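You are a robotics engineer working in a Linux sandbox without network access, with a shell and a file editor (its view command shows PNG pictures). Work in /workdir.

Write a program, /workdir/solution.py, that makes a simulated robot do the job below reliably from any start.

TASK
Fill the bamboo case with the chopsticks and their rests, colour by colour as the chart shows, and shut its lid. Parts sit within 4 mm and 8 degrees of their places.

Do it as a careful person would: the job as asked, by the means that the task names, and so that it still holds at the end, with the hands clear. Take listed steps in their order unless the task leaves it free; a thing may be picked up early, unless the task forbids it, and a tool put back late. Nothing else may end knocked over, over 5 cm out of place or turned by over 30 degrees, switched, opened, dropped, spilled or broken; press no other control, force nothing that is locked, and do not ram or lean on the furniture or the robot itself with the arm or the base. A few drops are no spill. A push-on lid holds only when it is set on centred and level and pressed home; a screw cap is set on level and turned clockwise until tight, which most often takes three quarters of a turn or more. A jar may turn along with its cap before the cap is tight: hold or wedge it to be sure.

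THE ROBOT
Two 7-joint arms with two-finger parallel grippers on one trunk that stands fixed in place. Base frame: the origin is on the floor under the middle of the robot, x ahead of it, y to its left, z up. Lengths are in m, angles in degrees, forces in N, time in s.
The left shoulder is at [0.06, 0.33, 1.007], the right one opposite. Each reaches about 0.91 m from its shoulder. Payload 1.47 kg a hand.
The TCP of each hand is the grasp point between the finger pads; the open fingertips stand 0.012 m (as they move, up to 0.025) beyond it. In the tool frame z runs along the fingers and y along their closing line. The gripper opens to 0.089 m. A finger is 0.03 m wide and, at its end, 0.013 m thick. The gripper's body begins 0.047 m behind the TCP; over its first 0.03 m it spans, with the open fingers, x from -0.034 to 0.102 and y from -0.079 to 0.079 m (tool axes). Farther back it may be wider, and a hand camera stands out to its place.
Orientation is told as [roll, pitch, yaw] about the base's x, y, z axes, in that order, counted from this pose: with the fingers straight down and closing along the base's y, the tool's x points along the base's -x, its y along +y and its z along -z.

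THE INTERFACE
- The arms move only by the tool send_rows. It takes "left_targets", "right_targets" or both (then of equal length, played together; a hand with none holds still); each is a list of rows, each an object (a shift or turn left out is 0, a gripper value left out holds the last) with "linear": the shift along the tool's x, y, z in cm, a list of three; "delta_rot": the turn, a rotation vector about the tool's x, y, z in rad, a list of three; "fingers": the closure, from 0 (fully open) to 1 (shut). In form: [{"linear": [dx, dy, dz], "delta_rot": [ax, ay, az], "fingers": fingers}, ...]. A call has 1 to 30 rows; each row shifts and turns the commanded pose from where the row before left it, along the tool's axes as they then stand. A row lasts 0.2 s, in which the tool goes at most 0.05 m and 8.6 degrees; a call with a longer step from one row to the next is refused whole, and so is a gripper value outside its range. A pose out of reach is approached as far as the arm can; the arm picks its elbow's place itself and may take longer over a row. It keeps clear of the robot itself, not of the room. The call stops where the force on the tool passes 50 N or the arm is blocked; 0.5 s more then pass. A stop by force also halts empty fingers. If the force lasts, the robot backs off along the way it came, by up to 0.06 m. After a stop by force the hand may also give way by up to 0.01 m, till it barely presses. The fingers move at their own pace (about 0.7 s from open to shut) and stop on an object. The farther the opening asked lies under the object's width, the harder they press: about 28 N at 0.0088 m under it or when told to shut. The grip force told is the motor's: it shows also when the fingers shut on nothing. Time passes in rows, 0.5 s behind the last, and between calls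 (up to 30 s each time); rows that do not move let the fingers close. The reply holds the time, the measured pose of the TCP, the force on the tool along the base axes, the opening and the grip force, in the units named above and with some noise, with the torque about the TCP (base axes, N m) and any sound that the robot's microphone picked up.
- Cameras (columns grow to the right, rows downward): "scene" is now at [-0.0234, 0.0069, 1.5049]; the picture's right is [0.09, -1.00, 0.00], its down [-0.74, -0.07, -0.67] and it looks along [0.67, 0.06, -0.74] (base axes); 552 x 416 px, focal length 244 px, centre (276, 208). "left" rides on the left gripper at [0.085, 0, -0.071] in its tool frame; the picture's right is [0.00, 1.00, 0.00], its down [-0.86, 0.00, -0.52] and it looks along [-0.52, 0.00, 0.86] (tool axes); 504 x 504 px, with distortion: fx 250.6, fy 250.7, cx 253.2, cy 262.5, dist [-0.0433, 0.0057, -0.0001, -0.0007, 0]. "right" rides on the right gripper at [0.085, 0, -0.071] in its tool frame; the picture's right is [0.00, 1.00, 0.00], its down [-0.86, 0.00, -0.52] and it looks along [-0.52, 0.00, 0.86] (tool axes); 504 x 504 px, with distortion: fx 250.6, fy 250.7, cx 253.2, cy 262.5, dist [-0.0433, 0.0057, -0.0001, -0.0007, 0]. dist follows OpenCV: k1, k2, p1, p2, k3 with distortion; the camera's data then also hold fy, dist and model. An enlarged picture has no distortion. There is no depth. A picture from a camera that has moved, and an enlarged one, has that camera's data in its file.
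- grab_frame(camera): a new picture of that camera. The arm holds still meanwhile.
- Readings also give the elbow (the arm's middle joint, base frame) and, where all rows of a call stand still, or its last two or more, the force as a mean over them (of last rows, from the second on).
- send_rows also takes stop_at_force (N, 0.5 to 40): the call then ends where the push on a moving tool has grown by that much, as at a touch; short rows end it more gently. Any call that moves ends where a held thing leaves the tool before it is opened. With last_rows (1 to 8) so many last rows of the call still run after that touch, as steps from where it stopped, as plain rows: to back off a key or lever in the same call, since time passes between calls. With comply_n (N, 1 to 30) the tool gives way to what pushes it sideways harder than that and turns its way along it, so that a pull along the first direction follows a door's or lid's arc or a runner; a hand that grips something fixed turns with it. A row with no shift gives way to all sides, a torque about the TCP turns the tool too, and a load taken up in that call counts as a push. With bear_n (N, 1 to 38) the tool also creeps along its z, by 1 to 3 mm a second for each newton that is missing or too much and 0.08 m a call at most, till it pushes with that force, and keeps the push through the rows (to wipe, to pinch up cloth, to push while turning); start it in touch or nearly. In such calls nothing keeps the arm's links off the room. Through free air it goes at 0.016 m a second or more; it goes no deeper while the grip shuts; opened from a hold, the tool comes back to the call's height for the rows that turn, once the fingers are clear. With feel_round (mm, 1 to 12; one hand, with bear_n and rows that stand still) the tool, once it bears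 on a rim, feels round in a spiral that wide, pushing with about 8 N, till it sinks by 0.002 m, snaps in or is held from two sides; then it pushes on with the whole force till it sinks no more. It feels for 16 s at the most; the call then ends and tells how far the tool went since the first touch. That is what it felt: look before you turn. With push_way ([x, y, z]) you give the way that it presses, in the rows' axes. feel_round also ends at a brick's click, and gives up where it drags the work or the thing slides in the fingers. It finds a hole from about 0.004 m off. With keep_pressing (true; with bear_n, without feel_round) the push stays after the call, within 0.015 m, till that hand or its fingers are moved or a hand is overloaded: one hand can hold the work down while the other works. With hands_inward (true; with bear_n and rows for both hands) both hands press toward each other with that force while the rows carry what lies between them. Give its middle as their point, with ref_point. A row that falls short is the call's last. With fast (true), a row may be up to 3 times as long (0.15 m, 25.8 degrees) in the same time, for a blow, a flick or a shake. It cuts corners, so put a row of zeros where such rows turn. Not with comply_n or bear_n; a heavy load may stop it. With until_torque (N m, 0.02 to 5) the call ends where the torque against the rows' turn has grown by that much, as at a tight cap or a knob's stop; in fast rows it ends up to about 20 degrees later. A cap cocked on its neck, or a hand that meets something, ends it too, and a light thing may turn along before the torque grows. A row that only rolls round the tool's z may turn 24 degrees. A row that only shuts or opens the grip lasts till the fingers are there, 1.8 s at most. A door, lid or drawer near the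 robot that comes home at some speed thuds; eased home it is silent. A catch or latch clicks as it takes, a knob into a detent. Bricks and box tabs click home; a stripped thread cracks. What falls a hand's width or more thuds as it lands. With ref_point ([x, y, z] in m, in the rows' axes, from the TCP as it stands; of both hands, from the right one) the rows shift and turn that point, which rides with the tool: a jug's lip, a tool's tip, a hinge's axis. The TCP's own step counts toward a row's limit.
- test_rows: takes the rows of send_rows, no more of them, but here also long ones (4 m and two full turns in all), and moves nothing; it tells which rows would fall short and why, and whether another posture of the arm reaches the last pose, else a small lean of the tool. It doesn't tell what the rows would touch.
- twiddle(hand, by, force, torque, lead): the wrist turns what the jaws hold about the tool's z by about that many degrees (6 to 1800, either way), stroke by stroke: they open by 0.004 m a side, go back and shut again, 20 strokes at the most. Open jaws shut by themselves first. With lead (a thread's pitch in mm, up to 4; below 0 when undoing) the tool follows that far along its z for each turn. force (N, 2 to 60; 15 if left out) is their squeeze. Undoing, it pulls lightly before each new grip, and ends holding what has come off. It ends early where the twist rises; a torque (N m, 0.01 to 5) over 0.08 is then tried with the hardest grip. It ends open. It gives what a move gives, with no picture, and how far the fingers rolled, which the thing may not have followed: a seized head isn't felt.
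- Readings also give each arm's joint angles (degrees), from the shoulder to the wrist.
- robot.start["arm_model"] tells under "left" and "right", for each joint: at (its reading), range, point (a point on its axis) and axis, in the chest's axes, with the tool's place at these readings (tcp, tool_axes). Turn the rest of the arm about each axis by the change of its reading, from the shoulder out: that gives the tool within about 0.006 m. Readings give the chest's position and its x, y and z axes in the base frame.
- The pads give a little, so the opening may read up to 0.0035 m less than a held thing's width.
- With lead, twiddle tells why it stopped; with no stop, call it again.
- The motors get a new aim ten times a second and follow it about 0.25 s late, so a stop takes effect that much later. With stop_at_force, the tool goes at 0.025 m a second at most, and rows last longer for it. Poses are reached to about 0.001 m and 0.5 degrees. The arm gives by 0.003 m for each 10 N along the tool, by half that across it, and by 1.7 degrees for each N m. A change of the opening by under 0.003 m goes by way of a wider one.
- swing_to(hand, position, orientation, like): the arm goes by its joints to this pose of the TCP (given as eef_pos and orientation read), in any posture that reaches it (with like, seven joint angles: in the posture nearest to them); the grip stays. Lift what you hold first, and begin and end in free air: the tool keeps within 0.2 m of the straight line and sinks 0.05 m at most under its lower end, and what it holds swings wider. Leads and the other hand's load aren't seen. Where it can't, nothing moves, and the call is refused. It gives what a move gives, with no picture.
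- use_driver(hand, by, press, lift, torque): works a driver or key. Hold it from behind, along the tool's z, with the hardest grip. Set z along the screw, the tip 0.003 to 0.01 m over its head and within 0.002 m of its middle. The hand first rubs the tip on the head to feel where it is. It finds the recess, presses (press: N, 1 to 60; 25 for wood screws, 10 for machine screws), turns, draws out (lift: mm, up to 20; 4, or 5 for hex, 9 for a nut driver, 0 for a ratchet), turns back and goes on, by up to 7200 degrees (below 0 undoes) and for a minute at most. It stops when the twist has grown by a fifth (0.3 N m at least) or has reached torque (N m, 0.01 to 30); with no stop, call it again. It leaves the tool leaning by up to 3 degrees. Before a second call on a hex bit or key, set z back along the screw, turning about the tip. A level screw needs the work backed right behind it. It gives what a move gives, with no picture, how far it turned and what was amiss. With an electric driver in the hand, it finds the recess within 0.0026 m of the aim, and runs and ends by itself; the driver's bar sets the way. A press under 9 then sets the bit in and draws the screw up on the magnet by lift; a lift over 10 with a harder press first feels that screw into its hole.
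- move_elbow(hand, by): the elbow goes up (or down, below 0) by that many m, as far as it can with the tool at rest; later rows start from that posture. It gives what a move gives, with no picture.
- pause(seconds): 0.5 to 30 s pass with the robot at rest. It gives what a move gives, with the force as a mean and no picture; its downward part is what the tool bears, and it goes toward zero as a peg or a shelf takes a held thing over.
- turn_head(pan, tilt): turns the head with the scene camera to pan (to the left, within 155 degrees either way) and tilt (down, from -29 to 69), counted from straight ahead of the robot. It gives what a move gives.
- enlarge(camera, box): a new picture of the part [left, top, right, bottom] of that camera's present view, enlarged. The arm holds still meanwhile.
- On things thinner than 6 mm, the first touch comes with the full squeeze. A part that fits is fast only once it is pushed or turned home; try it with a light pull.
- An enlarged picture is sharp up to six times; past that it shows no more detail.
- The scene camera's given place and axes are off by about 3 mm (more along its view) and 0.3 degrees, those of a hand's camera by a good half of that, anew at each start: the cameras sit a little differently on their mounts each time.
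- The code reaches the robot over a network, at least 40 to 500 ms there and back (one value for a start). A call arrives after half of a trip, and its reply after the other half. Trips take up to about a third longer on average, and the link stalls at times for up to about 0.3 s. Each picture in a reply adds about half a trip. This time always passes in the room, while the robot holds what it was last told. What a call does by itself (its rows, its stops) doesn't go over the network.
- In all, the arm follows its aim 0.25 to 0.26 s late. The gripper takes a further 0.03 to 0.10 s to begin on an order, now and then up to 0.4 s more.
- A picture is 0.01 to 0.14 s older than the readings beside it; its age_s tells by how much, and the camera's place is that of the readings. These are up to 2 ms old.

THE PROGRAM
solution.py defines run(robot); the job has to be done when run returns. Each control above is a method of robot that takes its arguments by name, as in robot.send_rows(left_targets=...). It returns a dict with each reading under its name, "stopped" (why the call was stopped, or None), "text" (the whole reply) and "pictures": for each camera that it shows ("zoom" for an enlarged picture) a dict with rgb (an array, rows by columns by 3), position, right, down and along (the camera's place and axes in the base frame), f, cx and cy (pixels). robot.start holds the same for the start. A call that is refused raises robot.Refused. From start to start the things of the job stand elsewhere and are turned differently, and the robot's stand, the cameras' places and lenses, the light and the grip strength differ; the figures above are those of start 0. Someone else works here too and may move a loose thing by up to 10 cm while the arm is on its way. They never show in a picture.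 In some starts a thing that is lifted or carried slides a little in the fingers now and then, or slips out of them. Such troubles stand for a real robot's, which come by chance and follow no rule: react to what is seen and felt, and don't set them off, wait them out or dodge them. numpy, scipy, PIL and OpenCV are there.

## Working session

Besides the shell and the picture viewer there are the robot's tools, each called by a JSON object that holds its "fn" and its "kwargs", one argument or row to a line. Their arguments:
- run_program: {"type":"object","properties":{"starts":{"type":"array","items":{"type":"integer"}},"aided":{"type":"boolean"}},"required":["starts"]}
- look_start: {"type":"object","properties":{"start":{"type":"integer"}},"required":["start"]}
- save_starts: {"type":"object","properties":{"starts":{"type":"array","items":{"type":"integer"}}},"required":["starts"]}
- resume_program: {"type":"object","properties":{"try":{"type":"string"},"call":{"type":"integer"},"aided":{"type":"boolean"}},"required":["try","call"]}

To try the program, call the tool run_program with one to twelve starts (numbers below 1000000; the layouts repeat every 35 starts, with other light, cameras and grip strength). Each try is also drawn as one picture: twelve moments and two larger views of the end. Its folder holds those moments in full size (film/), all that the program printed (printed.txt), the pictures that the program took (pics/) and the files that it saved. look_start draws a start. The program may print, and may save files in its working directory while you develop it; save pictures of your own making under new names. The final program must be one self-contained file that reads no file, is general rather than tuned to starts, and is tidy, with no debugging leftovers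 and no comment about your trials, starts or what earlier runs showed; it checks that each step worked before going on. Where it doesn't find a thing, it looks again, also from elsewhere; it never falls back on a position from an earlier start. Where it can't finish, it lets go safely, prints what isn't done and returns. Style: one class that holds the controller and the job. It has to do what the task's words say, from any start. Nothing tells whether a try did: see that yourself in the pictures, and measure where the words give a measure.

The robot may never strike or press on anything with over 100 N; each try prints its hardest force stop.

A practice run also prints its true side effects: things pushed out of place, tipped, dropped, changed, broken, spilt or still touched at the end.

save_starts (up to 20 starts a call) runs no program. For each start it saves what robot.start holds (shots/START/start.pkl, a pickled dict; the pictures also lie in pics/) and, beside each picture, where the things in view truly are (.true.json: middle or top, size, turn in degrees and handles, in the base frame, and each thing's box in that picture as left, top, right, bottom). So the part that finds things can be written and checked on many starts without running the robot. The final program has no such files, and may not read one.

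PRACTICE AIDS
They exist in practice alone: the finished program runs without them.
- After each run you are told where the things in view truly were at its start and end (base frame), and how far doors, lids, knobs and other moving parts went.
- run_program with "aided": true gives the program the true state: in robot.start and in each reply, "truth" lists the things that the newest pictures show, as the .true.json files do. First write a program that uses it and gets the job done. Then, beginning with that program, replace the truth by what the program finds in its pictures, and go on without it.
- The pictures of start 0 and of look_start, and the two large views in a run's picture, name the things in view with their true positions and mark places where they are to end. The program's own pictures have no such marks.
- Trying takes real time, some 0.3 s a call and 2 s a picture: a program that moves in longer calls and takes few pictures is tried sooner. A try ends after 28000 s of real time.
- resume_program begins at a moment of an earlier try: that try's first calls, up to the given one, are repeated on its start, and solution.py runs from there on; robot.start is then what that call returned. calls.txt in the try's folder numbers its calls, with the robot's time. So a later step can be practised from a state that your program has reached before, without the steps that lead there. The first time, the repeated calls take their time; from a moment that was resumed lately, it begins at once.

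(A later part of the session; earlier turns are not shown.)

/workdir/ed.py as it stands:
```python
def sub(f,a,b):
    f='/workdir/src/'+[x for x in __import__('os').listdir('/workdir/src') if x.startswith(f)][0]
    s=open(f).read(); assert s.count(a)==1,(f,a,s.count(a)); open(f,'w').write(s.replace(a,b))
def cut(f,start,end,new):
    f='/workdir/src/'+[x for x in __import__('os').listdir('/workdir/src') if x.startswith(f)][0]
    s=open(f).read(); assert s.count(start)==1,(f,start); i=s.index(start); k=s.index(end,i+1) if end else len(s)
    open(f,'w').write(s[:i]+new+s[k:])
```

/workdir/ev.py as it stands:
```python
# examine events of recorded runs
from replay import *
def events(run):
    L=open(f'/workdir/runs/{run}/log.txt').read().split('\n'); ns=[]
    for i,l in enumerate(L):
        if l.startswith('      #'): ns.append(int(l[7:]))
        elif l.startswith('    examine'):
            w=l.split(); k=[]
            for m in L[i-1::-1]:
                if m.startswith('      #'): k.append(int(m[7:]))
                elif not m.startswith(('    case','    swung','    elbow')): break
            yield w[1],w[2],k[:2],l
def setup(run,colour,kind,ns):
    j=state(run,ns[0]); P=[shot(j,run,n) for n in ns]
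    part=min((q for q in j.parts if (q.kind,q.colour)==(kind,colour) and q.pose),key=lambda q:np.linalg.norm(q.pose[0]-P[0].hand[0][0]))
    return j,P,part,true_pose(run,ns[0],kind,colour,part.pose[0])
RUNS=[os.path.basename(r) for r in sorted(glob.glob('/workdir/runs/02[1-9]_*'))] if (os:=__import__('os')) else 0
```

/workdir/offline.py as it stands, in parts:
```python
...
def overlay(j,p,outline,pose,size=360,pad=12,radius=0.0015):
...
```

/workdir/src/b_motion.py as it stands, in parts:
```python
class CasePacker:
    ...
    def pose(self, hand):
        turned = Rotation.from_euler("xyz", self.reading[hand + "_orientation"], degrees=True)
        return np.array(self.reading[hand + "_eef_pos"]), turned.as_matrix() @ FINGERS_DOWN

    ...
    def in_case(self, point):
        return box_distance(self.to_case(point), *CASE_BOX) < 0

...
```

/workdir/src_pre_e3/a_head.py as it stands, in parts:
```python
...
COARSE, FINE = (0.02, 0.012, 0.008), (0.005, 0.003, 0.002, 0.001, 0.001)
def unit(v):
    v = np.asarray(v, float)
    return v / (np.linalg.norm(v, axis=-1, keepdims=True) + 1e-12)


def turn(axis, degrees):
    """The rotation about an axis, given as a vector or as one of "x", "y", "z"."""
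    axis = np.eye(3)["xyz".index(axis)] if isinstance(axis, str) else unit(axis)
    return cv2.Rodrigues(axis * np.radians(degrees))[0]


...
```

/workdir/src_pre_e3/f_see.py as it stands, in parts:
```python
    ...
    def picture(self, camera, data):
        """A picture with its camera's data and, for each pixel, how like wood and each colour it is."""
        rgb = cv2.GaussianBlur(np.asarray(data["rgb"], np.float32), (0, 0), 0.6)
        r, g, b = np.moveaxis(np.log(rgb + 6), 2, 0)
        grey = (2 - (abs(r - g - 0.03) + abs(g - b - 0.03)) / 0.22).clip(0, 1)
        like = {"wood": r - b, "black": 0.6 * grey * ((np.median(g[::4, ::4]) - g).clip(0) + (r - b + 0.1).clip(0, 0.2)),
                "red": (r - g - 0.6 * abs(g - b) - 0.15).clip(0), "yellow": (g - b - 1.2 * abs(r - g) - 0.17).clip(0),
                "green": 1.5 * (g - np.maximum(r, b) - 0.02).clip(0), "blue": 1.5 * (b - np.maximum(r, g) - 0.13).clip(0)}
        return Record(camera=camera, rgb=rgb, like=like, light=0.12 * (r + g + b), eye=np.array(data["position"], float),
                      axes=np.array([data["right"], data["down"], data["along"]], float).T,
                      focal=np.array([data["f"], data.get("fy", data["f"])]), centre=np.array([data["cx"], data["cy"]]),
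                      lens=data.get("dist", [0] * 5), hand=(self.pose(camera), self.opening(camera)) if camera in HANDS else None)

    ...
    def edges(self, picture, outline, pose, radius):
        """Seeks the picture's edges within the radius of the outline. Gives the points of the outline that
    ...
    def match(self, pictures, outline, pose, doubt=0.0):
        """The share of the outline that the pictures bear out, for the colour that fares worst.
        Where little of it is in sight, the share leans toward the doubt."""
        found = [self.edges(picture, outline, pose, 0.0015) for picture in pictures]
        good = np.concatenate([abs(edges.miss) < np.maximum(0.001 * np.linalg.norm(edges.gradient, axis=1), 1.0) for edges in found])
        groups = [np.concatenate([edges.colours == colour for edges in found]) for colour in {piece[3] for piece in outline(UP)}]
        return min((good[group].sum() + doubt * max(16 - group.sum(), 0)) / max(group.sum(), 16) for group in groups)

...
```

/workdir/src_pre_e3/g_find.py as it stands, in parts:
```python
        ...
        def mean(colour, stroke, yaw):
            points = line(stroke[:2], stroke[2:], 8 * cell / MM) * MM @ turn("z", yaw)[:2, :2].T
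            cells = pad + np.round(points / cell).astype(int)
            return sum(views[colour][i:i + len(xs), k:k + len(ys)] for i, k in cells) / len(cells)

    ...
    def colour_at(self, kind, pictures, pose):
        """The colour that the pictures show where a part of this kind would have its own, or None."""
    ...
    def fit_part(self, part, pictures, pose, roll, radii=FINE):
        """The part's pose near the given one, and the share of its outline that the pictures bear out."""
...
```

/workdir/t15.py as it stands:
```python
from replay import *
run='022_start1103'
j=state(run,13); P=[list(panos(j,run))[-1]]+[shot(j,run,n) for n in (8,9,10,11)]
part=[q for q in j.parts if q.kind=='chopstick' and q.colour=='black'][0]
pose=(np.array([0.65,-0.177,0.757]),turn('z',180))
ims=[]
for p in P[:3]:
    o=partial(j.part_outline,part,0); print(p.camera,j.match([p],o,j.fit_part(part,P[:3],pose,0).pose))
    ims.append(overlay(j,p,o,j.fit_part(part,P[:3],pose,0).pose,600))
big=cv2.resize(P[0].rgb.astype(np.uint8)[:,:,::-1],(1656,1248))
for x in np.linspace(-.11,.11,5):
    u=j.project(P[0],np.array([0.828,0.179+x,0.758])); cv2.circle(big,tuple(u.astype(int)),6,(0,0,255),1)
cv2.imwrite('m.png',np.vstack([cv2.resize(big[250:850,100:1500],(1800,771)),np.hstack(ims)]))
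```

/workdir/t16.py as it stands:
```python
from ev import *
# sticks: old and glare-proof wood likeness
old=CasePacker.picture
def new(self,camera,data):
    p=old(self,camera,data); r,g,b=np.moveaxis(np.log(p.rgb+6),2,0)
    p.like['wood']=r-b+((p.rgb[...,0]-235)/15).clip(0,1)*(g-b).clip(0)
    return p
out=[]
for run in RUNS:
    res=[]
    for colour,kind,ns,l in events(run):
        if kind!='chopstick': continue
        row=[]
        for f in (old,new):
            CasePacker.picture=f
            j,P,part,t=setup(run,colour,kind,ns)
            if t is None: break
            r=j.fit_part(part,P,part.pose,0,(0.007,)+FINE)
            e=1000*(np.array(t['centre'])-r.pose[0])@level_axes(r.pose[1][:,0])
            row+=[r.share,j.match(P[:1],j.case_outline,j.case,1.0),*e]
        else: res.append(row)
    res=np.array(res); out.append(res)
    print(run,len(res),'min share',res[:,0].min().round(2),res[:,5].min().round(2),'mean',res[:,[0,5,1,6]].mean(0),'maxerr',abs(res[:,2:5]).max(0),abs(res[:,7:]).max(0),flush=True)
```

```bash
cd /workdir && sed -i 's/            yield w\[1\],w\[2\],k\[:2\],l/            if k and all(frames(run)[n]["file"] for n in k[:2]): yield w[1],w[2],k[:2],l/' ev.py && sed -i 's/        else: res.append(row)/        else:\n            res.append(row)\n            if max(abs(np.array(row[7:])))>2.5 or row[5]<0.7: print("   ",colour,ns,np.round(row,2),j.in_case(part.pose[0]))/' t16.py && timeout 570 python t16.py
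```

```text
    red [13, 12] [ 1.    0.88 -0.54  0.78  1.04  1.    0.88 -0.79  0.48  2.51] False
    blue [65, 64] [ 0.87  1.   -0.1   0.33  5.39  0.87  1.   -0.03  0.37  4.47] True
021_start1050 20 min share 0.72 0.82 mean [0.93 0.95 0.91 0.91] maxerr [1.39 0.96 5.92] [1.95 0.96 4.47]
    blue [90, 89] [ 1.    0.95 -2.79 -1.    0.94  1.    0.95 -2.52 -0.95  0.75] True
021_start1051 22 min share 0.81 0.78 mean [0.94 0.94 0.88 0.88] maxerr [2.79 1.15 0.98] [2.52 1.15 0.97]
    black [83, 82] [ 0.86  0.98  0.67 -0.76  2.93  0.88  0.98  0.87 -0.39  5.33] True
021_start1052 20 min share 0.84 0.79 mean [0.93 0.93 0.84 0.84] maxerr [1.61 0.92 2.93] [1.93 1.06 5.33]
    yellow [46, 45] [  0.9    0.96 -16.22  15.35  -4.6    0.9    0.96 -16.22  15.35  -4.6 ] True
    yellow [48, 47] [  0.93   0.9  -16.69  15.11  -4.41   0.94   0.9  -16.67  15.21  -3.8 ] True
    yellow [50, 49] [  0.84   0.95 -16.53  15.17  -4.48   0.84   0.95 -16.53  15.17  -4.48] True
    yellow [53, 52] [  0.84   0.97 -18.61  16.76  -5.54   0.84   0.97 -18.61  16.76  -5.54] True
    yellow [55, 54] [  0.9    0.97 -18.74  16.4   -5.14   0.9    0.97 -18.74  16.4   -5.14] True
    yellow [58, 57] [  0.83   1.   -28.46  15.35  -4.48   0.83   1.   -28.46  15.35  -4.48] True
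    yellow [60, 59] [  0.9    0.92 -28.93  15.23  -4.25   0.9    0.92 -28.93  15.23  -4.26] True
    yellow [62, 61] [  0.89   0.95 -29.01  15.04  -4.63   0.89   0.95 -29.01  15.04  -4.63] True
    yellow [67, 66] [  0.92   0.87 -19.02  14.65  -4.33   0.92   0.87 -19.02  14.65  -4.33] True
    yellow [72, 71] [  0.91   1.   -17.23  15.81  -6.47   0.91   1.   -17.24  15.81  -6.44] True
    yellow [77, 76] [  0.88   0.86 -15.87  14.58  -5.73   0.88   0.86 -15.87  14.58  -5.73] True
    yellow [80, 79] [  0.88   1.   -17.61  15.66  -5.2    0.88   1.   -17.61  15.66  -5.2 ] True
    yellow [82, 81] [  0.89   0.88 -18.59  15.02  -4.17   0.89   0.88 -18.59  15.02  -4.17] True
    yellow [87, 86] [  0.91   0.95 -26.69  15.6   -4.93   0.91   0.95 -26.68  15.56  -4.54] True
    black [136, 135] [ 0.97  0.97  0.37 -0.74  0.56  0.96  0.97  0.48 -0.45  3.07] True
    yellow [152, 151] [  0.88   0.92 -15.53  14.79  -4.39   0.88   0.92 -15.53  14.79  -4.39] True
    yellow [167, 166] [  0.92   0.96 -17.78  15.19  -4.08   0.92   0.96 -17.78  15.19  -4.08] True
021_start1053 51 min share 0.83 0.83 mean [0.93 0.93 0.94 0.94] maxerr [29.01 16.76  6.47] [29.01 16.76  6.44]
021_start1055 14 min share 0.77 0.77 mean [0.88 0.88 0.91 0.91] maxerr [0.65 1.15 1.2 ] [0.62 1.33 1.15]
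    red [21, 20] [ 0.98  1.   -1.38  1.14  0.96  1.    1.   -1.84  0.6   2.63] True
    black [76, 75] [ 0.87  0.98 -1.67  1.36  2.91  0.84  0.98 -2.    1.59  4.45] True
021_start1056 20 min share 0.71 0.71 mean [0.93 0.93 0.93 0.93] maxerr [1.67 1.6  2.91] [2.   1.59 4.45]
021_start1058 32 min share 0.8 0.8 mean [0.92 0.92 0.94 0.94] maxerr [1.13 0.88 0.99] [1.13 0.88 1.01]
021_start1061 20 min share 0.82 0.82 mean [0.93 0.93 0.91 0.91] maxerr [2.09 1.5  1.16] [2.09 1.5  1.16]
    green [55, 54] [ 0.77  1.   -1.42 -0.31  1.92  0.79  1.   -1.96 -0.69  3.9 ] True
021_start1063 21 min share 0.76 0.79 mean [0.91 0.92 0.88 0.89] maxerr [1.42 1.04 1.92] [1.96 1.14 3.9 ]
021_start1069 20 min share 0.78 0.78 mean [0.92 0.92 0.9  0.9 ] maxerr [1.28 1.49 1.42] [1.28 1.49 1.42]
    black [100, 99] [ 0.62  0.92  1.64  0.52 -0.55  0.62  0.92  1.69  0.5  -0.61] True
021_start1076 21 min share 0.62 0.62 mean [0.91 0.91 0.93 0.93] maxerr [1.89 0.65 2.22] [1.89 0.65 1.66]
021_start1084 16 min share 0.83 0.83 mean [0.91 0.91 0.91 0.91] maxerr [1.37 1.26 1.67] [1.37 1.26 1.62]
    red [16, 15] [ 0.98  1.    0.27 -0.33  2.7   0.98  1.   -0.09 -0.53  3.96] True
    yellow [31, 30] [ 0.98  1.    1.05 -0.41  1.65  1.    1.    0.63 -0.57  3.11] True
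    green [46, 45] [ 0.84  0.99 -0.48 -0.55  2.34  0.84  0.99 -0.64 -0.49  2.96] True
022_start1089 20 min share 0.84 0.84 mean [0.95 0.95 0.92 0.92] maxerr [1.54 1.06 2.7 ] [1.54 1.06 3.96]
022_start1092 20 min share 0.72 0.72 mean [0.91 0.91 0.89 0.89] maxerr [1.38 1.41 1.7 ] [1.38 1.4  1.68]
    black [78, 77] [ 0.69  0.95  0.02  0.36 -1.36  0.69  0.95 -0.07  0.37 -1.26] True
022_start1094 20 min share 0.69 0.69 mean [0.93 0.93 0.9  0.9 ] maxerr [0.99 1.05 2.21] [0.99 1.02 2.21]
    green [48, 47] [ 0.86  0.81 -0.9  -0.36  4.36  0.86  0.81 -0.88 -0.41  4.47] True
022_start1095 20 min share 0.7 0.7 mean [0.92 0.92 0.86 0.86] maxerr [1.22 0.89 4.36] [1.22 0.89 4.47]
    black [76, 75] [ 0.83  1.    0.49 -1.49  0.48  0.67  1.   -0.9  -0.93  3.77] True
022_start1097 20 min share 0.83 0.67 mean [0.95 0.94 0.89 0.89] maxerr [1.32 1.49 1.12] [1.24 1.   3.77]
    blue [94, 93] [ 0.78  0.95 -4.49 -0.68 -0.5   0.78  0.95 -4.49 -0.68 -0.5 ] True
022_start1099 20 min share 0.39 0.74 mean [0.88 0.91 0.9  0.9 ] maxerr [4.49 0.78 1.57] [4.49 0.78 2.25]
022_start1100 21 min share 0.76 0.76 mean [0.93 0.93 0.9  0.9 ] maxerr [1.9  1.17 1.64] [1.9  1.17 1.64]
    green [51, 50] [0.56 1.   0.87 0.47 0.56 0.56 1.   0.87 0.47 0.56] True
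022_start1101 20 min share 0.56 0.56 mean [0.9  0.9  0.96 0.96] maxerr [1.17 0.71 1.82] [1.17 0.71 1.83]
022_start1102 19 min share 0.8 0.8 mean [0.94 0.94 0.92 0.92] maxerr [1.59 0.91 1.55] [1.59 1.16 1.55]
022_start1103 18 min share 0.79 0.79 mean [0.91 0.91 0.89 0.89] maxerr [1.85 1.   1.66] [1.85 1.37 2.4 ]
    green [53, 52] [ 0.7   0.97 -0.99  0.47  1.25  0.7   0.97 -0.96  0.48  1.21] True
    blue [70, 69] [ 0.67  0.98 -3.24  0.34  0.5   0.63  0.98 -3.24  0.35  0.49] True
022_start1105 20 min share 0.67 0.63 mean [0.89 0.89 0.92 0.92] maxerr [3.24 0.97 1.25] [3.24 1.01 1.37]
022_start1106 20 min share 0.81 0.81 mean [0.93 0.93 0.92 0.92] maxerr [1.14 1.11 2.11] [1.14 1.16 2.22]
```

```bash
cd /workdir && sed -i "s|    p.like\['wood'\]=.*|    p.like['wood']=np.where(p.rgb[...,0]>240,np.maximum(r-b,1.5*(g-b)),r-b)|; s|if max(abs(np.array(row\[7:\])))>2.5 or row\[5\]<0.7:|if 10>max(abs(np.array(row[7:])))>3 or row[5]<0.65:|" t16.py && timeout 570 python t16.py; sed -i "s/^run=/old=CasePacker.picture\ndef new(self,camera,data):\n    p=old(self,camera,data); r,g,b=np.moveaxis(np.log(p.rgb+6),2,0)\n    p.like['wood']=np.where(p.rgb[...,0]>240,np.maximum(r-b,1.5*(g-b)),r-b); return p\nCasePacker.picture=new\nrun=/" t15.py; python t15.py
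```

```text
    blue [65, 64] [ 0.87  1.   -0.1   0.33  5.39  0.91  1.   -0.05  0.43  4.56] True
    black [80, 79] [ 0.8   0.65 -0.1  -0.35  5.92  0.84  0.65  0.27 -0.29  3.99] True
021_start1050 20 min share 0.72 0.82 mean [0.93 0.95 0.91 0.91] maxerr [1.39 0.96 5.92] [1.41 0.96 4.56]
021_start1051 22 min share 0.81 0.8 mean [0.94 0.94 0.88 0.88] maxerr [2.79 1.15 0.98] [2.77 1.15 0.98]
    black [83, 82] [ 0.86  0.98  0.67 -0.76  2.93  0.86  0.98  0.71 -0.72  3.54] True
021_start1052 20 min share 0.84 0.84 mean [0.93 0.93 0.84 0.84] maxerr [1.61 0.92 2.93] [1.61 0.98 3.54]
021_start1053 51 min share 0.83 0.83 mean [0.93 0.93 0.94 0.94] maxerr [29.01 16.76  6.47] [29.01 16.76  6.47]
021_start1055 14 min share 0.77 0.77 mean [0.88 0.88 0.91 0.91] maxerr [0.65 1.15 1.2 ] [0.63 1.18 1.12]
    black [76, 75] [ 0.87  0.98 -1.67  1.36  2.91  0.85  0.98 -1.71  1.35  3.13] True
021_start1056 20 min share 0.71 0.71 mean [0.93 0.93 0.93 0.93] maxerr [1.67 1.6  2.91] [1.71 1.6  3.13]
021_start1058 32 min share 0.8 0.8 mean [0.92 0.92 0.94 0.94] maxerr [1.13 0.88 0.99] [1.13 0.88 0.99]
021_start1061 20 min share 0.82 0.82 mean [0.93 0.93 0.91 0.91] maxerr [2.09 1.5  1.16] [2.09 1.5  1.16]
021_start1063 21 min share 0.76 0.76 mean [0.91 0.91 0.88 0.88] maxerr [1.42 1.04 1.92] [1.41 0.98 2.05]
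021_start1069 20 min share 0.78 0.78 mean [0.92 0.92 0.9  0.9 ] maxerr [1.28 1.49 1.42] [1.28 1.49 1.42]
    black [100, 99] [ 0.62  0.92  1.64  0.52 -0.55  0.62  0.92  1.64  0.52 -0.55] True
021_start1076 21 min share 0.62 0.62 mean [0.91 0.91 0.93 0.93] maxerr [1.89 0.65 2.22] [1.89 0.65 2.17]
021_start1084 16 min share 0.83 0.83 mean [0.91 0.91 0.91 0.91] maxerr [1.37 1.26 1.67] [1.37 1.26 1.67]
022_start1089 20 min share 0.84 0.82 mean [0.95 0.95 0.92 0.92] maxerr [1.54 1.06 2.7 ] [1.54 1.06 2.98]
022_start1092 20 min share 0.72 0.72 mean [0.91 0.91 0.89 0.89] maxerr [1.38 1.41 1.7 ] [1.38 1.41 1.7 ]
022_start1094 20 min share 0.69 0.69 mean [0.93 0.93 0.9  0.9 ] maxerr [0.99 1.05 2.21] [0.99 1.04 2.21]
    green [48, 47] [ 0.86  0.81 -0.9  -0.36  4.36  0.86  0.81 -0.9  -0.36  4.36] True
022_start1095 20 min share 0.7 0.7 mean [0.92 0.92 0.86 0.86] maxerr [1.22 0.89 4.36] [1.22 0.89 4.36]
022_start1097 20 min share 0.83 0.83 mean [0.95 0.95 0.89 0.89] maxerr [1.32 1.49 1.12] [1.32 1.46 1.12]
    blue [94, 93] [ 0.78  0.95 -4.49 -0.68 -0.5   0.78  0.95 -4.49 -0.68 -0.5 ] True
    black [109, 108] [ 0.39  0.95  0.43 -0.44  0.47  0.39  0.95  0.43 -0.44  0.46] True
022_start1099 20 min share 0.39 0.39 mean [0.88 0.88 0.9  0.9 ] maxerr [4.49 0.78 1.57] [4.49 0.78 1.49]
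022_start1100 21 min share 0.76 0.76 mean [0.93 0.93 0.9  0.9 ] maxerr [1.9  1.17 1.64] [1.9  1.17 1.64]
    green [51, 50] [0.56 1.   0.87 0.47 0.56 0.56 1.   0.87 0.47 0.56] True
022_start1101 20 min share 0.56 0.56 mean [0.9  0.9  0.96 0.96] maxerr [1.17 0.71 1.82] [1.17 0.71 1.82]
022_start1102 19 min share 0.8 0.8 mean [0.94 0.94 0.92 0.92] maxerr [1.59 0.91 1.55] [1.59 0.97 1.55]
022_start1103 18 min share 0.79 0.79 mean [0.91 0.91 0.89 0.89] maxerr [1.85 1.   1.66] [1.85 1.01 1.66]
    blue [70, 69] [ 0.67  0.98 -3.24  0.34  0.5   0.67  0.98 -3.24  0.34  0.5 ] True
022_start1105 20 min share 0.67 0.67 mean [0.89 0.89 0.92 0.92] maxerr [3.24 0.97 1.25] [3.24 0.93 1.25]
022_start1106 20 min share 0.81 0.81 mean [0.93 0.93 0.92 0.92] maxerr [1.14 1.11 2.11] [1.14 1.11 2.11]
scene 0.8787878787878788
right 0.8
right 0.6666666666666666
```

```bash
cd /workdir && python - <<'EOF'
from ed import *
sub('f','''        like = {"wood": r - b, "black"''','''        wood = np.where(rgb[..., 0] > 240, np.maximum(r - b, 1.5 * (g - b)), r - b)      # in a glare the red is cut off
        like = {"wood": wood, "black"''')
EOF
cat > t17.py <<'EOF'
from ev import *
rows=[]
for run,colour,ns in (('022_start1099','black',[109,108]),('022_start1101','green',[51,50]),('022_start1099','blue',[94,93]),('022_start1095','green',[48,47])):
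    j,P,part,t=setup(run,colour,'chopstick',ns); r=j.fit_part(part,P,part.pose,0,(0.007,)+FINE); o=partial(j.part_outline,part,0)
    print(run,r.share,[j.match([p],o,r.pose) for p in P],j.colour_at('chopstick',P,r.pose))
    rows.append(np.vstack([overlay(j,p,o,r.pose,480) for p in P]))
cv2.imwrite('m.png',np.hstack(rows))
EOF
python t17.py; grep -n 'examine black chopstick' runs/022_start1099/log.txt
```

```text
022_start1099 0.3939393939393939 [np.float64(0.391304347826087), np.float64(0.25)] black
022_start1101 0.5588235294117647 [np.float64(0.7916666666666666), np.float64(0.0)] green
022_start1099 0.782608695652174 [np.float64(0.9473684210526315), np.float64(0.0)] blue
022_start1095 0.86 [np.float64(0.9230769230769231), np.float64(0.7916666666666666)] green
474:    examine black chopstick 0.97 0.93 0 [-0.5 -0.1  1. ] [0.  0.1 0. ] TRUE-est [-0.1 -0.2  0.2] yaw -0.3 tilt 0 z [0.754, 0.761]
485:    examine black chopstick 0.84 0.92 0 [-0.2  0.2  0.6] [-0.   0.5 -0.4] TRUE-est [ 0.4 -0.4 -0.1] yaw -0.0 tilt 0 z [0.754, 0.761]
490:    examine black chopstick 0.90 0.83 0 [-0.4  0.3  0.3] [-0.  -0.  -0.3] TRUE-est [0.6 0.3 0.2] yaw -0.1 tilt 0 z [0.754, 0.761]
501:    examine black chopstick 0.71 0.81 0 [ 1.4 -1.  -1.4] [ 0.   1.6 -0.6] TRUE-est [-0.8  0.6  1.8] yaw 0.2 tilt 11 z [0.754, 0.762]
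```

View /workdir/m.png

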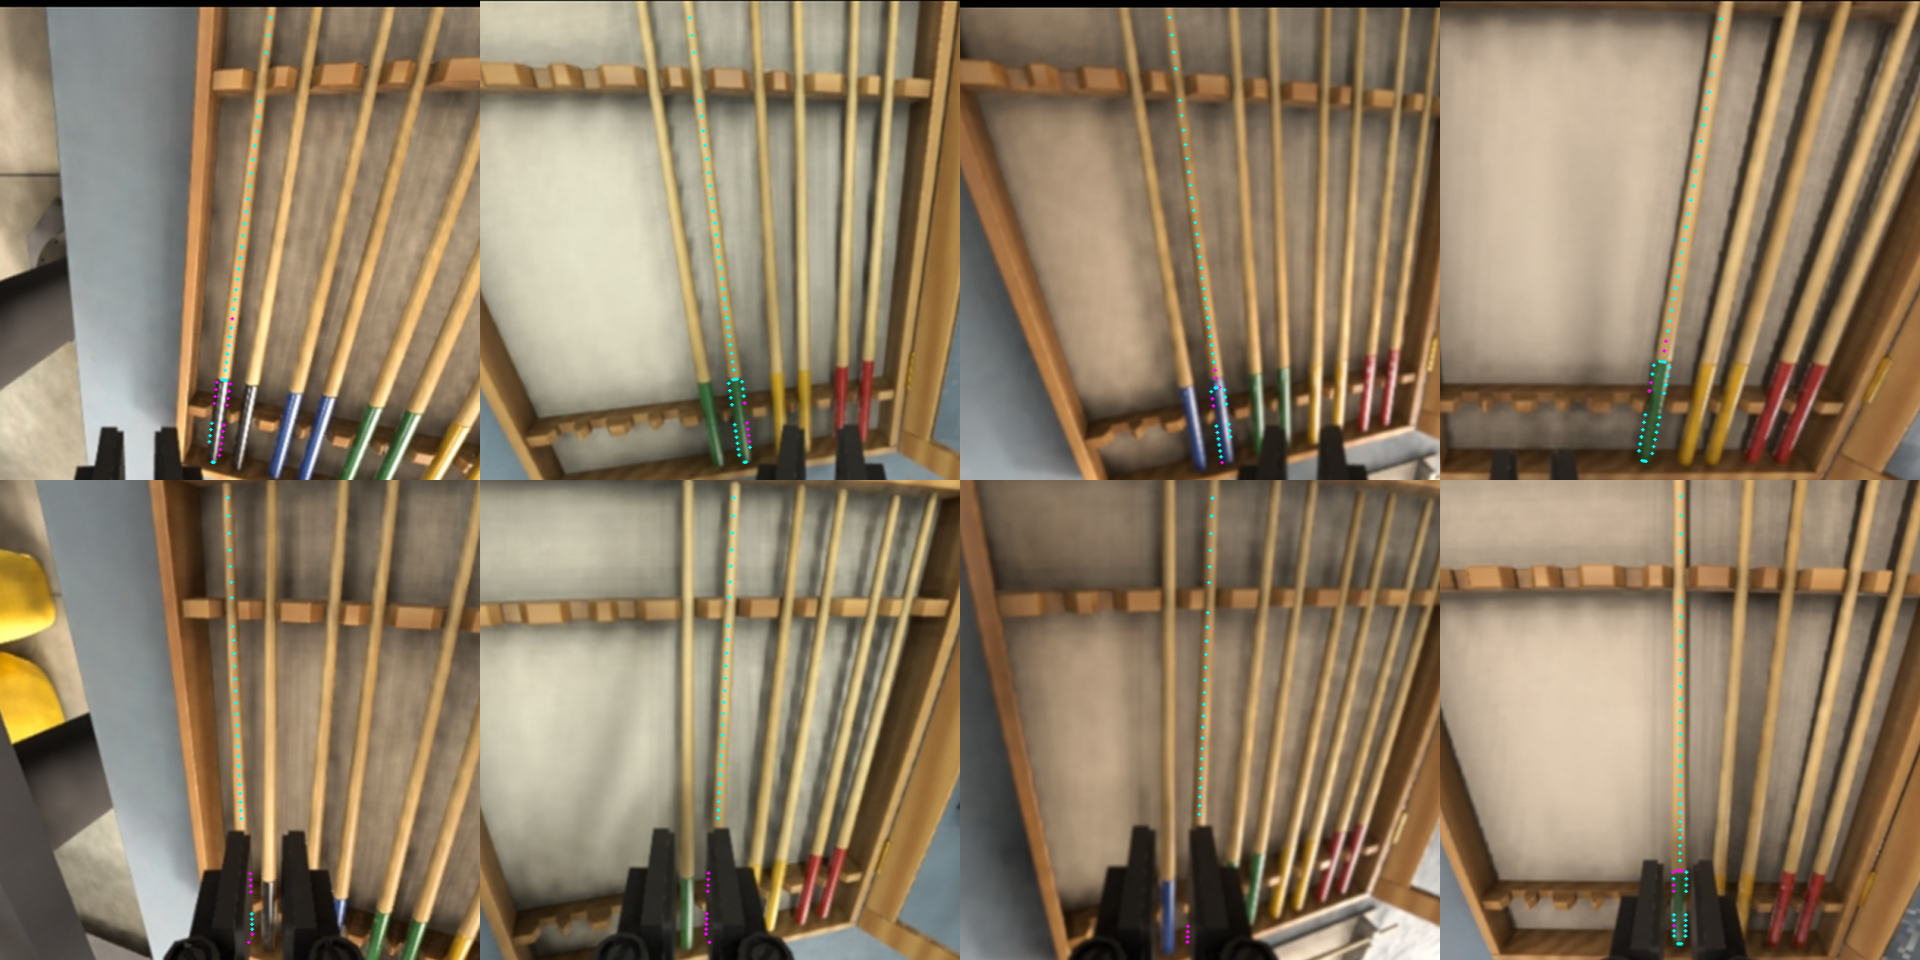

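```bash
cd /workdir && cat > t18.py <<'EOF'
from ev import *
def bows(j,part,P,pose,roll):
    """mean fine closeness"""
    o=partial(j.part_outline,part,roll); v=[]
    for p in P:
        e=j.edges(p,o,pose,0.002)
        if len(e.miss): v.append(np.nan_to_num(e.miss/np.linalg.norm(e.gradient,axis=1),nan=1))
    v=np.concatenate(v)
    return np.mean(1/(1+(v/0.0004)**2))
for run in sys.argv[1:] or RUNS:
    out=[]
    for colour,kind,ns,l in events(run):
        if kind!='rest': continue
        j,P,part,t=setup(run,colour,kind,ns)
        if t is None: continue
        c=np.array(t['centre']); R=turn('z',t['yaw']); R=R if R[:,0]@part.pose[1][:,0]>0 else turn('z',t['yaw']+180)
        s=[]
        for roll in (0,90,180,270):
            r=j.fit_part(part,P,(c,R),roll,FINE); s.append(bows(j,part,P,r.pose,roll))
        side=[abs(unit(p.eye-c)@R[:,1]) for p in P]
        if len(sys.argv)>1 or s[0]<max(s[1:])+0.03: print(run,colour,ns,t['tilt'],np.array(s),90*np.argmax(s),np.array(side),j.in_case(c),flush=True)
EOF
python t18.py 022_start1102 | cut -c14-
```

```text
 red [33, 32] 0 [0.82 0.52 0.67 0.63] 0 [0.01 0.31] False
 red [36, 35] 0 [0.61 0.55 0.61 0.58] 180 [0.41 0.12] True
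 yellow [48, 47] 0 [0.86 0.63 0.78 0.53] 0 [0.   0.31] False
 yellow [51, 50] 0 [0.77 0.67 0.76 0.62] 0 [0.3 0. ] True
 green [65, 64] 0 [0.73 0.46 0.64 0.52] 0 [0.01 0.32] False
 green [68, 67] 0 [0.81 0.53 0.69 0.56] 0 [0.31 0.01] True
 blue [80, 79] 0 [0.65 0.57 0.6  0.55] 0 [0.01 0.29] False
 blue [82, 81] 0 [0.68 0.57 0.59 0.58] 0 [0.   0.31] False
 blue [84, 83] 0 [0.74 0.48 0.6  0.5 ] 0 [0.29 0.02] False
 blue [86, 85] 0 [0.74 0.54 0.61 0.57] 0 [0.41 0.44] False
 blue [88, 87] 90 [0.38 0.57 0.61 0.78] 270 [0.76 0.82] False
 blue [90, 89] 90 [0.46 0.49 0.5  0.6 ] 270 [0.4  0.46] False
 blue [92, 91] 180 [0.45 0.62 0.76 0.66] 180 [0.75 0.82] False
 blue [94, 93] 180 [0.52 0.5  0.64 0.49] 180 [0.42 0.44] False
 blue [96, 95] 90 [0.51 0.83 0.6  0.59] 90 [0.74 0.82] False
 blue [98, 97] 90 [0.42 0.67 0.5  0.47] 90 [0.41 0.43] False
 blue [100, 99] 0 [0.78 0.65 0.52 0.46] 0 [0.76 0.83] False
 blue [102, 101] 0 [0.72 0.51 0.66 0.58] 0 [0.41 0.42] False
 blue [104, 103] 90 [0.38 0.58 0.66 0.84] 270 [0.74 0.81] False
 blue [106, 105] 90 [0.42 0.43 0.43 0.56] 270 [0.41 0.45] False
 blue [112, 111] 90 [0.52 0.82 0.59 0.58] 90 [0.75 0.83] False
 blue [114, 113] 90 [0.39 0.56 0.46 0.41] 90 [0.4  0.45] False
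 blue [116, 115] 0 [0.76 0.64 0.52 0.46] 0 [0.75 0.82] False
 blue [118, 117] 0 [0.78 0.51 0.67 0.58] 0 [0.4  0.44] False
 blue [120, 119] 90 [0.39 0.59 0.66 0.86] 270 [0.74 0.82] False
 blue [122, 121] 90 [0.42 0.42 0.44 0.61] 270 [0.42 0.44] False
 blue [124, 123] 180 [0.45 0.63 0.78 0.66] 180 [0.75 0.82] False
 black [131, 130] 0 [0.67 0.49 0.62 0.51] 0 [0.01 0.32] False
 black [134, 133] 0 [0.6  0.58 0.47 0.54] 0 [0.3  0.01] True
 blue [140, 139] 180 [0.5  0.49 0.61 0.51] 180 [0.42 0.46] False
 blue [142, 141] 90 [0.53 0.84 0.63 0.58] 90 [0.74 0.82] False
 blue [144, 143] 90 [0.43 0.65 0.5  0.46] 90 [0.4  0.45] False
 blue [146, 145] 0 [0.82 0.63 0.49 0.46] 0 [0.73 0.81] False
 blue [148, 147] 0 [0.79 0.52 0.62 0.59] 0 [0.4  0.43] False
 blue [150, 149] 90 [0.39 0.59 0.66 0.88] 270 [0.74 0.81] False
 blue [152, 151] 90 [0.41 0.43 0.44 0.61] 270 [0.43 0.44] False
```

```bash
cd /workdir && timeout 560 python t18.py | grep -v 'start1102 blue' | cut -c5-
```

```text
start1050 red [23, 22] 0 [0.66 0.6  0.65 0.67] 270 [0.   0.29] False
start1050 green [57, 56] 0 [0.65 0.57 0.67 0.6 ] 180 [0.   0.29] False
start1050 green [60, 59] 0 [0.71 0.56 0.73 0.55] 180 [0.3 0. ] True
start1050 blue [72, 71] 0 [0.68 0.51 0.66 0.46] 0 [0.01 0.3 ] False
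start1050 blue [75, 74] 0 [0.69 0.51 0.67 0.49] 0 [0.3  0.01] True
start1050 black [87, 86] 0 [0.52 0.53 0.6  0.55] 180 [0.03 0.3 ] False
start1051 green [72, 71] 0 [0.57 0.59 0.46 0.54] 90 [0.   0.31] False
start1051 green [80, 79] 0 [0.58 0.67 0.54 0.61] 90 [0.3 0. ] True
start1051 blue [92, 91] 0 [0.61 0.64 0.64 0.59] 180 [0.03 0.3 ] False
start1051 black [107, 106] 0 [0.5  0.5  0.52 0.52] 180 [0.01 0.28] False
start1051 black [110, 109] 0 [0.47 0.46 0.54 0.47] 180 [0.3 0. ] True
start1052 green [53, 52] 0 [0.63 0.45 0.6  0.57] 0 [0.01 0.3 ] False
start1052 black [85, 84] 0 [0.51 0.52 0.44 0.51] 90 [0.03 0.3 ] False
start1052 black [88, 87] 7 [0.51 0.4  0.5  0.43] 0 [0.29 0.01] True
start1053 red [31, 30] 0 [0.73 0.63 0.76 0.58] 180 [0.01 0.29] False
start1053 green [104, 103] 0 [0.55 0.68 0.61 0.63] 90 [0.   0.31] False
start1053 black [138, 137] 0 [0.53 0.48 0.55 0.49] 180 [0.   0.29] False
start1055 yellow [41, 40] 0 [0.79 0.6  0.81 0.64] 180 [0.3 0. ] True
start1055 green [53, 52] 0 [0.6  0.5  0.64 0.61] 180 [0.01 0.31] False
start1055 green [56, 55] 0 [0.66 0.56 0.67 0.53] 180 [0.3  0.01] True
start1056 red [23, 22] 0 [0.67 0.55 0.69 0.51] 180 [0.01 0.29] False
start1056 red [26, 25] 0 [0.64 0.5  0.71 0.55] 180 [0.43 0.14] True
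start1056 blue [71, 70] 0 [0.74 0.59 0.76 0.55] 180 [0.29 0.01] True
start1056 black [83, 82] 0 [0.63 0.49 0.61 0.43] 0 [0.   0.29] False
start1058 red [33, 32] 0 [0.6  0.54 0.59 0.55] 0 [0.42 0.12] True
start1058 blue [130, 129] 0 [0.56 0.55 0.48 0.55] 0 [0.  0.3] False
start1058 blue [134, 133] 0 [0.47 0.47 0.5  0.5 ] 180 [0.  0.3] False
start1058 black [154, 153] 0 [0.69 0.55 0.68 0.46] 0 [0.02 0.3 ] False
start1058 black [157, 156] 0 [0.57 0.54 0.59 0.59] 180 [0.3  0.01] True
start1061 green [53, 52] 0 [0.51 0.44 0.6  0.47] 180 [0.01 0.3 ] False
start1061 blue [71, 70] 0 [0.72 0.67 0.73 0.49] 180 [0.29 0.01] True
start1061 black [83, 82] 0 [0.53 0.54 0.61 0.5 ] 180 [0.   0.29] False
start1061 black [86, 85] 0 [0.55 0.58 0.53 0.52] 90 [0.31 0.02] True
start1063 black [87, 86] 0 [0.54 0.53 0.56 0.37] 180 [0.   0.31] False
start1069 red [33, 32] 0 [0.69 0.53 0.7  0.57] 180 [0.31 0.01] True
start1069 red [35, 34] 0 [0.81 0.66 0.8  0.66] 0 [0.02 0.3 ] True
start1069 green [69, 68] 0 [0.58 0.55 0.63 0.55] 180 [0.01 0.31] False
start1069 black [101] 0 [0.61 0.61 0.65 0.41] 180 [0.01] True
start1076 red [33, 32] 0 [0.46 0.42 0.45 0.42] 0 [0.  0.3] False
start1076 red [37, 36] 0 [0.67 0.57 0.7  0.55] 180 [0.01 0.32] False
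start1076 red [40, 39] 0 [0.71 0.52 0.72 0.58] 180 [0.41 0.11] True
start1076 green [69, 68] 0 [0.53 0.59 0.51 0.53] 90 [0.02 0.31] False
start1076 green [72, 71] 0 [0.65 0.52 0.75 0.63] 180 [0.3  0.01] True
start1076 blue [88, 87] 0 [0.17 0.16 0.16 0.12] 0 [0.29 0.03] False
start1076 blue [92, 91] 0 [0.55 0.52 0.55 0.51] 180 [0.01 0.31] False
start1076 blue [95, 94] 0 [0.81 0.65 0.82 0.64] 180 [0.29 0.01] True
start1084 red [32, 31] 0 [0.72 0.62 0.74 0.57] 180 [0.02 0.31] False
start1084 red [35, 34] 0 [0.67 0.61 0.65 0.59] 0 [0.41 0.12] True
start1084 green [67, 66] 0 [0.69 0.52 0.68 0.59] 0 [0.01 0.3 ] False
start1089 red [23, 22] 0 [0.66 0.55 0.73 0.49] 180 [0.  0.3] False
start1089 yellow [41, 40] 0 [0.74 0.62 0.73 0.59] 0 [0.29 0.  ] True
start1089 green [56, 55] 0 [0.72 0.61 0.72 0.57] 180 [0.29 0.  ] True
start1089 blue [71, 70] 0 [0.79 0.65 0.8  0.58] 180 [0.3 0. ] True
start1089 black [85, 84] 0 [0.56 0.59 0.58 0.49] 90 [0.01 0.31] False
start1089 black [87, 86] 0 [0.61 0.63 0.54 0.46] 90 [0.4  0.57] False
start1089 black [91, 90] 0 [0.46 0.49 0.51 0.57] 270 [0.03 0.28] False
start1089 black [94, 93] 0 [0.46 0.63 0.47 0.54] 90 [0.3 0. ] True
start1092 yellow [40, 39] 0 [0.63 0.56 0.61 0.6 ] 0 [0.01 0.29] False
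start1092 green [58, 57] 0 [0.59 0.49 0.63 0.51] 180 [0.29 0.01] True
start1092 blue [70, 69] 0 [0.46 0.61 0.46 0.54] 90 [0.01 0.31] False
start1094 red [25, 24] 0 [0.6  0.68 0.6  0.46] 90 [0.03 0.29] False
start1094 yellow [40, 39] 0 [0.62 0.59 0.54 0.59] 0 [0.02 0.3 ] False
start1094 green [55, 54] 0 [0.62 0.56 0.52 0.61] 0 [0.   0.29] False
start1094 green [58, 57] 0 [0.59 0.58 0.61 0.55] 180 [0.29 0.  ] True
start1094 blue [70, 69] 0 [0.45 0.51 0.5  0.44] 90 [0.   0.31] False
start1094 blue [73, 72] 0 [0.67 0.65 0.67 0.56] 0 [0.3  0.01] True
start1094 black [85, 84] 0 [0.59 0.53 0.61 0.51] 180 [0.04 0.32] False
start1094 black [88, 87] 0 [0.59 0.51 0.57 0.56] 0 [0.29 0.01] True
start1095 red [25, 24] 0 [0.59 0.52 0.62 0.52] 180 [0.01 0.29] False
start1095 yellow [43, 42] 0 [0.82 0.63 0.8  0.58] 0 [0.3 0. ] True
start1095 green [55, 54] 0 [0.61 0.62 0.57 0.59] 90 [0.   0.29] False
start1095 blue [70, 69] 0 [0.54 0.5  0.48 0.52] 0 [0.02 0.29] False
start1095 blue [73, 72] 0 [0.75 0.63 0.75 0.51] 0 [0.28 0.01] True
start1095 black [88, 87] 0 [0.6  0.54 0.57 0.55] 0 [0.3 0. ] True
start1097 red [26, 25] 0 [0.74 0.55 0.72 0.55] 0 [0.42 0.12] True
start1097 green [53, 52] 0 [0.66 0.52 0.65 0.58] 0 [0.  0.3] False
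start1097 black [83, 82] 0 [0.48 0.6  0.44 0.53] 90 [0.01 0.31] False
start1097 black [86, 85] 0 [0.6  0.58 0.47 0.56] 0 [0.3 0. ] True
start1099 red [35, 34] 0 [0.72 0.48 0.71 0.52] 0 [0.  0.3] False
start1099 red [37, 36] 0 [0.65 0.49 0.64 0.44] 0 [0.17 0.45] False
start1099 red [42, 41] 0 [0.71 0.53 0.72 0.65] 180 [0.4 0.1] True
start1099 yellow [57, 56] 0 [0.78 0.51 0.79 0.58] 180 [0.3 0. ] True
start1099 green [69, 68] 0 [0.51 0.39 0.55 0.32] 180 [0.  0.3] False
start1099 green [73, 72] 90 [0.39 0.38 0.38 0.56] 270 [0.44 0.4 ] False
start1099 green [75, 74] 90 [0.45 0.44 0.39 0.59] 270 [0.41 0.46] False
start1099 green [77, 76] 0 [0.6  0.5  0.47 0.64] 270 [0.74 0.82] False
start1099 green [79, 78] 0 [0.49 0.49 0.49 0.41] 0 [0.41 0.44] False
start1099 green [81, 80] 0 [0.5  0.53 0.54 0.5 ] 180 [0.01 0.3 ] False
start1099 blue [96, 95] 0 [0.61 0.56 0.66 0.59] 180 [0.   0.32] False
start1099 blue [99, 98] 0 [0.74 0.49 0.74 0.58] 0 [0.29 0.  ] True
start1099 black [111, 110] 0 [0.52 0.53 0.48 0.45] 90 [0.4  0.43] False
start1099 black [113, 112] 0 [0.58 0.42 0.57 0.41] 0 [0.   0.28] False
start1099 black [116, 115] 0 [0.78 0.62 0.75 0.61] 0 [0.3 0. ] True
start1100 red [29, 28] 0 [0.77 0.57 0.77 0.55] 0 [0.02 0.3 ] False
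start1100 yellow [44, 43] 0 [0.82 0.65 0.85 0.62] 180 [0.01 0.28] False
start1100 green [59, 58] 0 [0.65 0.53 0.67 0.55] 180 [0.   0.31] False
start1100 green [62, 61] 0 [0.75 0.54 0.73 0.61] 0 [0.3 0. ] True
start1100 black [92, 91] 0 [0.69 0.55 0.66 0.59] 0 [0.3 0. ] True
start1101 yellow [41, 40] 0 [0.66 0.63 0.57 0.6 ] 0 [0.3 0. ] True
start1101 green [56, 55] 0 [0.7  0.58 0.7  0.58] 0 [0.3 0. ] True
start1101 black [83, 82] 0 [0.47 0.51 0.47 0.5 ] 90 [0.  0.3] False
start1101 black [87, 86] 0 [0.51 0.55 0.42 0.52] 90 [0.   0.31] False
start1102 red [36, 35] 0 [0.61 0.55 0.61 0.58] 180 [0.41 0.12] True
start1102 yellow [51, 50] 0 [0.77 0.67 0.76 0.62] 0 [0.3 0. ] True
start1102 black [134, 133] 0 [0.6  0.58 0.47 0.54] 0 [0.3  0.01] True
start1103 red [34, 33] 0 [0.65 0.57 0.66 0.5 ] 180 [0.43 0.14] True
start1103 yellow [46, 45] 0 [0.78 0.54 0.77 0.65] 0 [0.01 0.31] False
start1103 green [61, 60] 0 [0.54 0.47 0.54 0.53] 180 [0.   0.31] False
start1103 black [86, 85] 0 [0.5  0.47 0.45 0.49] 0 [0.01 0.3 ] False
start1105 red [25, 24] 0 [0.59 0.7  0.6  0.66] 90 [0.  0.3] False
start1105 yellow [43, 42] 0 [0.72 0.53 0.72 0.58] 180 [0.3 0. ] True
start1105 green [55, 54] 0 [0.37 0.35 0.31 0.36] 0 [0.02 0.31] False
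start1105 green [57, 56] 0 [0.62 0.64 0.53 0.6 ] 90 [0.01 0.32] False
start1105 blue [75, 74] 0 [0.72 0.52 0.71 0.61] 0 [0.3 0. ] True
start1105 black [87, 86] 0 [0.44 0.43 0.43 0.43] 0 [0.  0.3] False
start1105 black [90, 89] 0 [0.63 0.51 0.64 0.58] 180 [0.3 0. ] True
start1106 red [23, 22] 0 [0.67 0.7  0.79 0.59] 180 [0.01 0.31] False
start1106 red [26, 25] 0 [0.68 0.57 0.66 0.56] 0 [0.42 0.13] True
start1106 blue [68, 67] 0 [0.6  0.58 0.44 0.45] 0 [0.  0.3] False
start1106 blue [71, 70] 0 [0.82 0.69 0.8  0.58] 0 [0.29 0.01] True
start1106 black [86, 85] 0 [0.6  0.58 0.48 0.58] 0 [0.3  0.01] True
```

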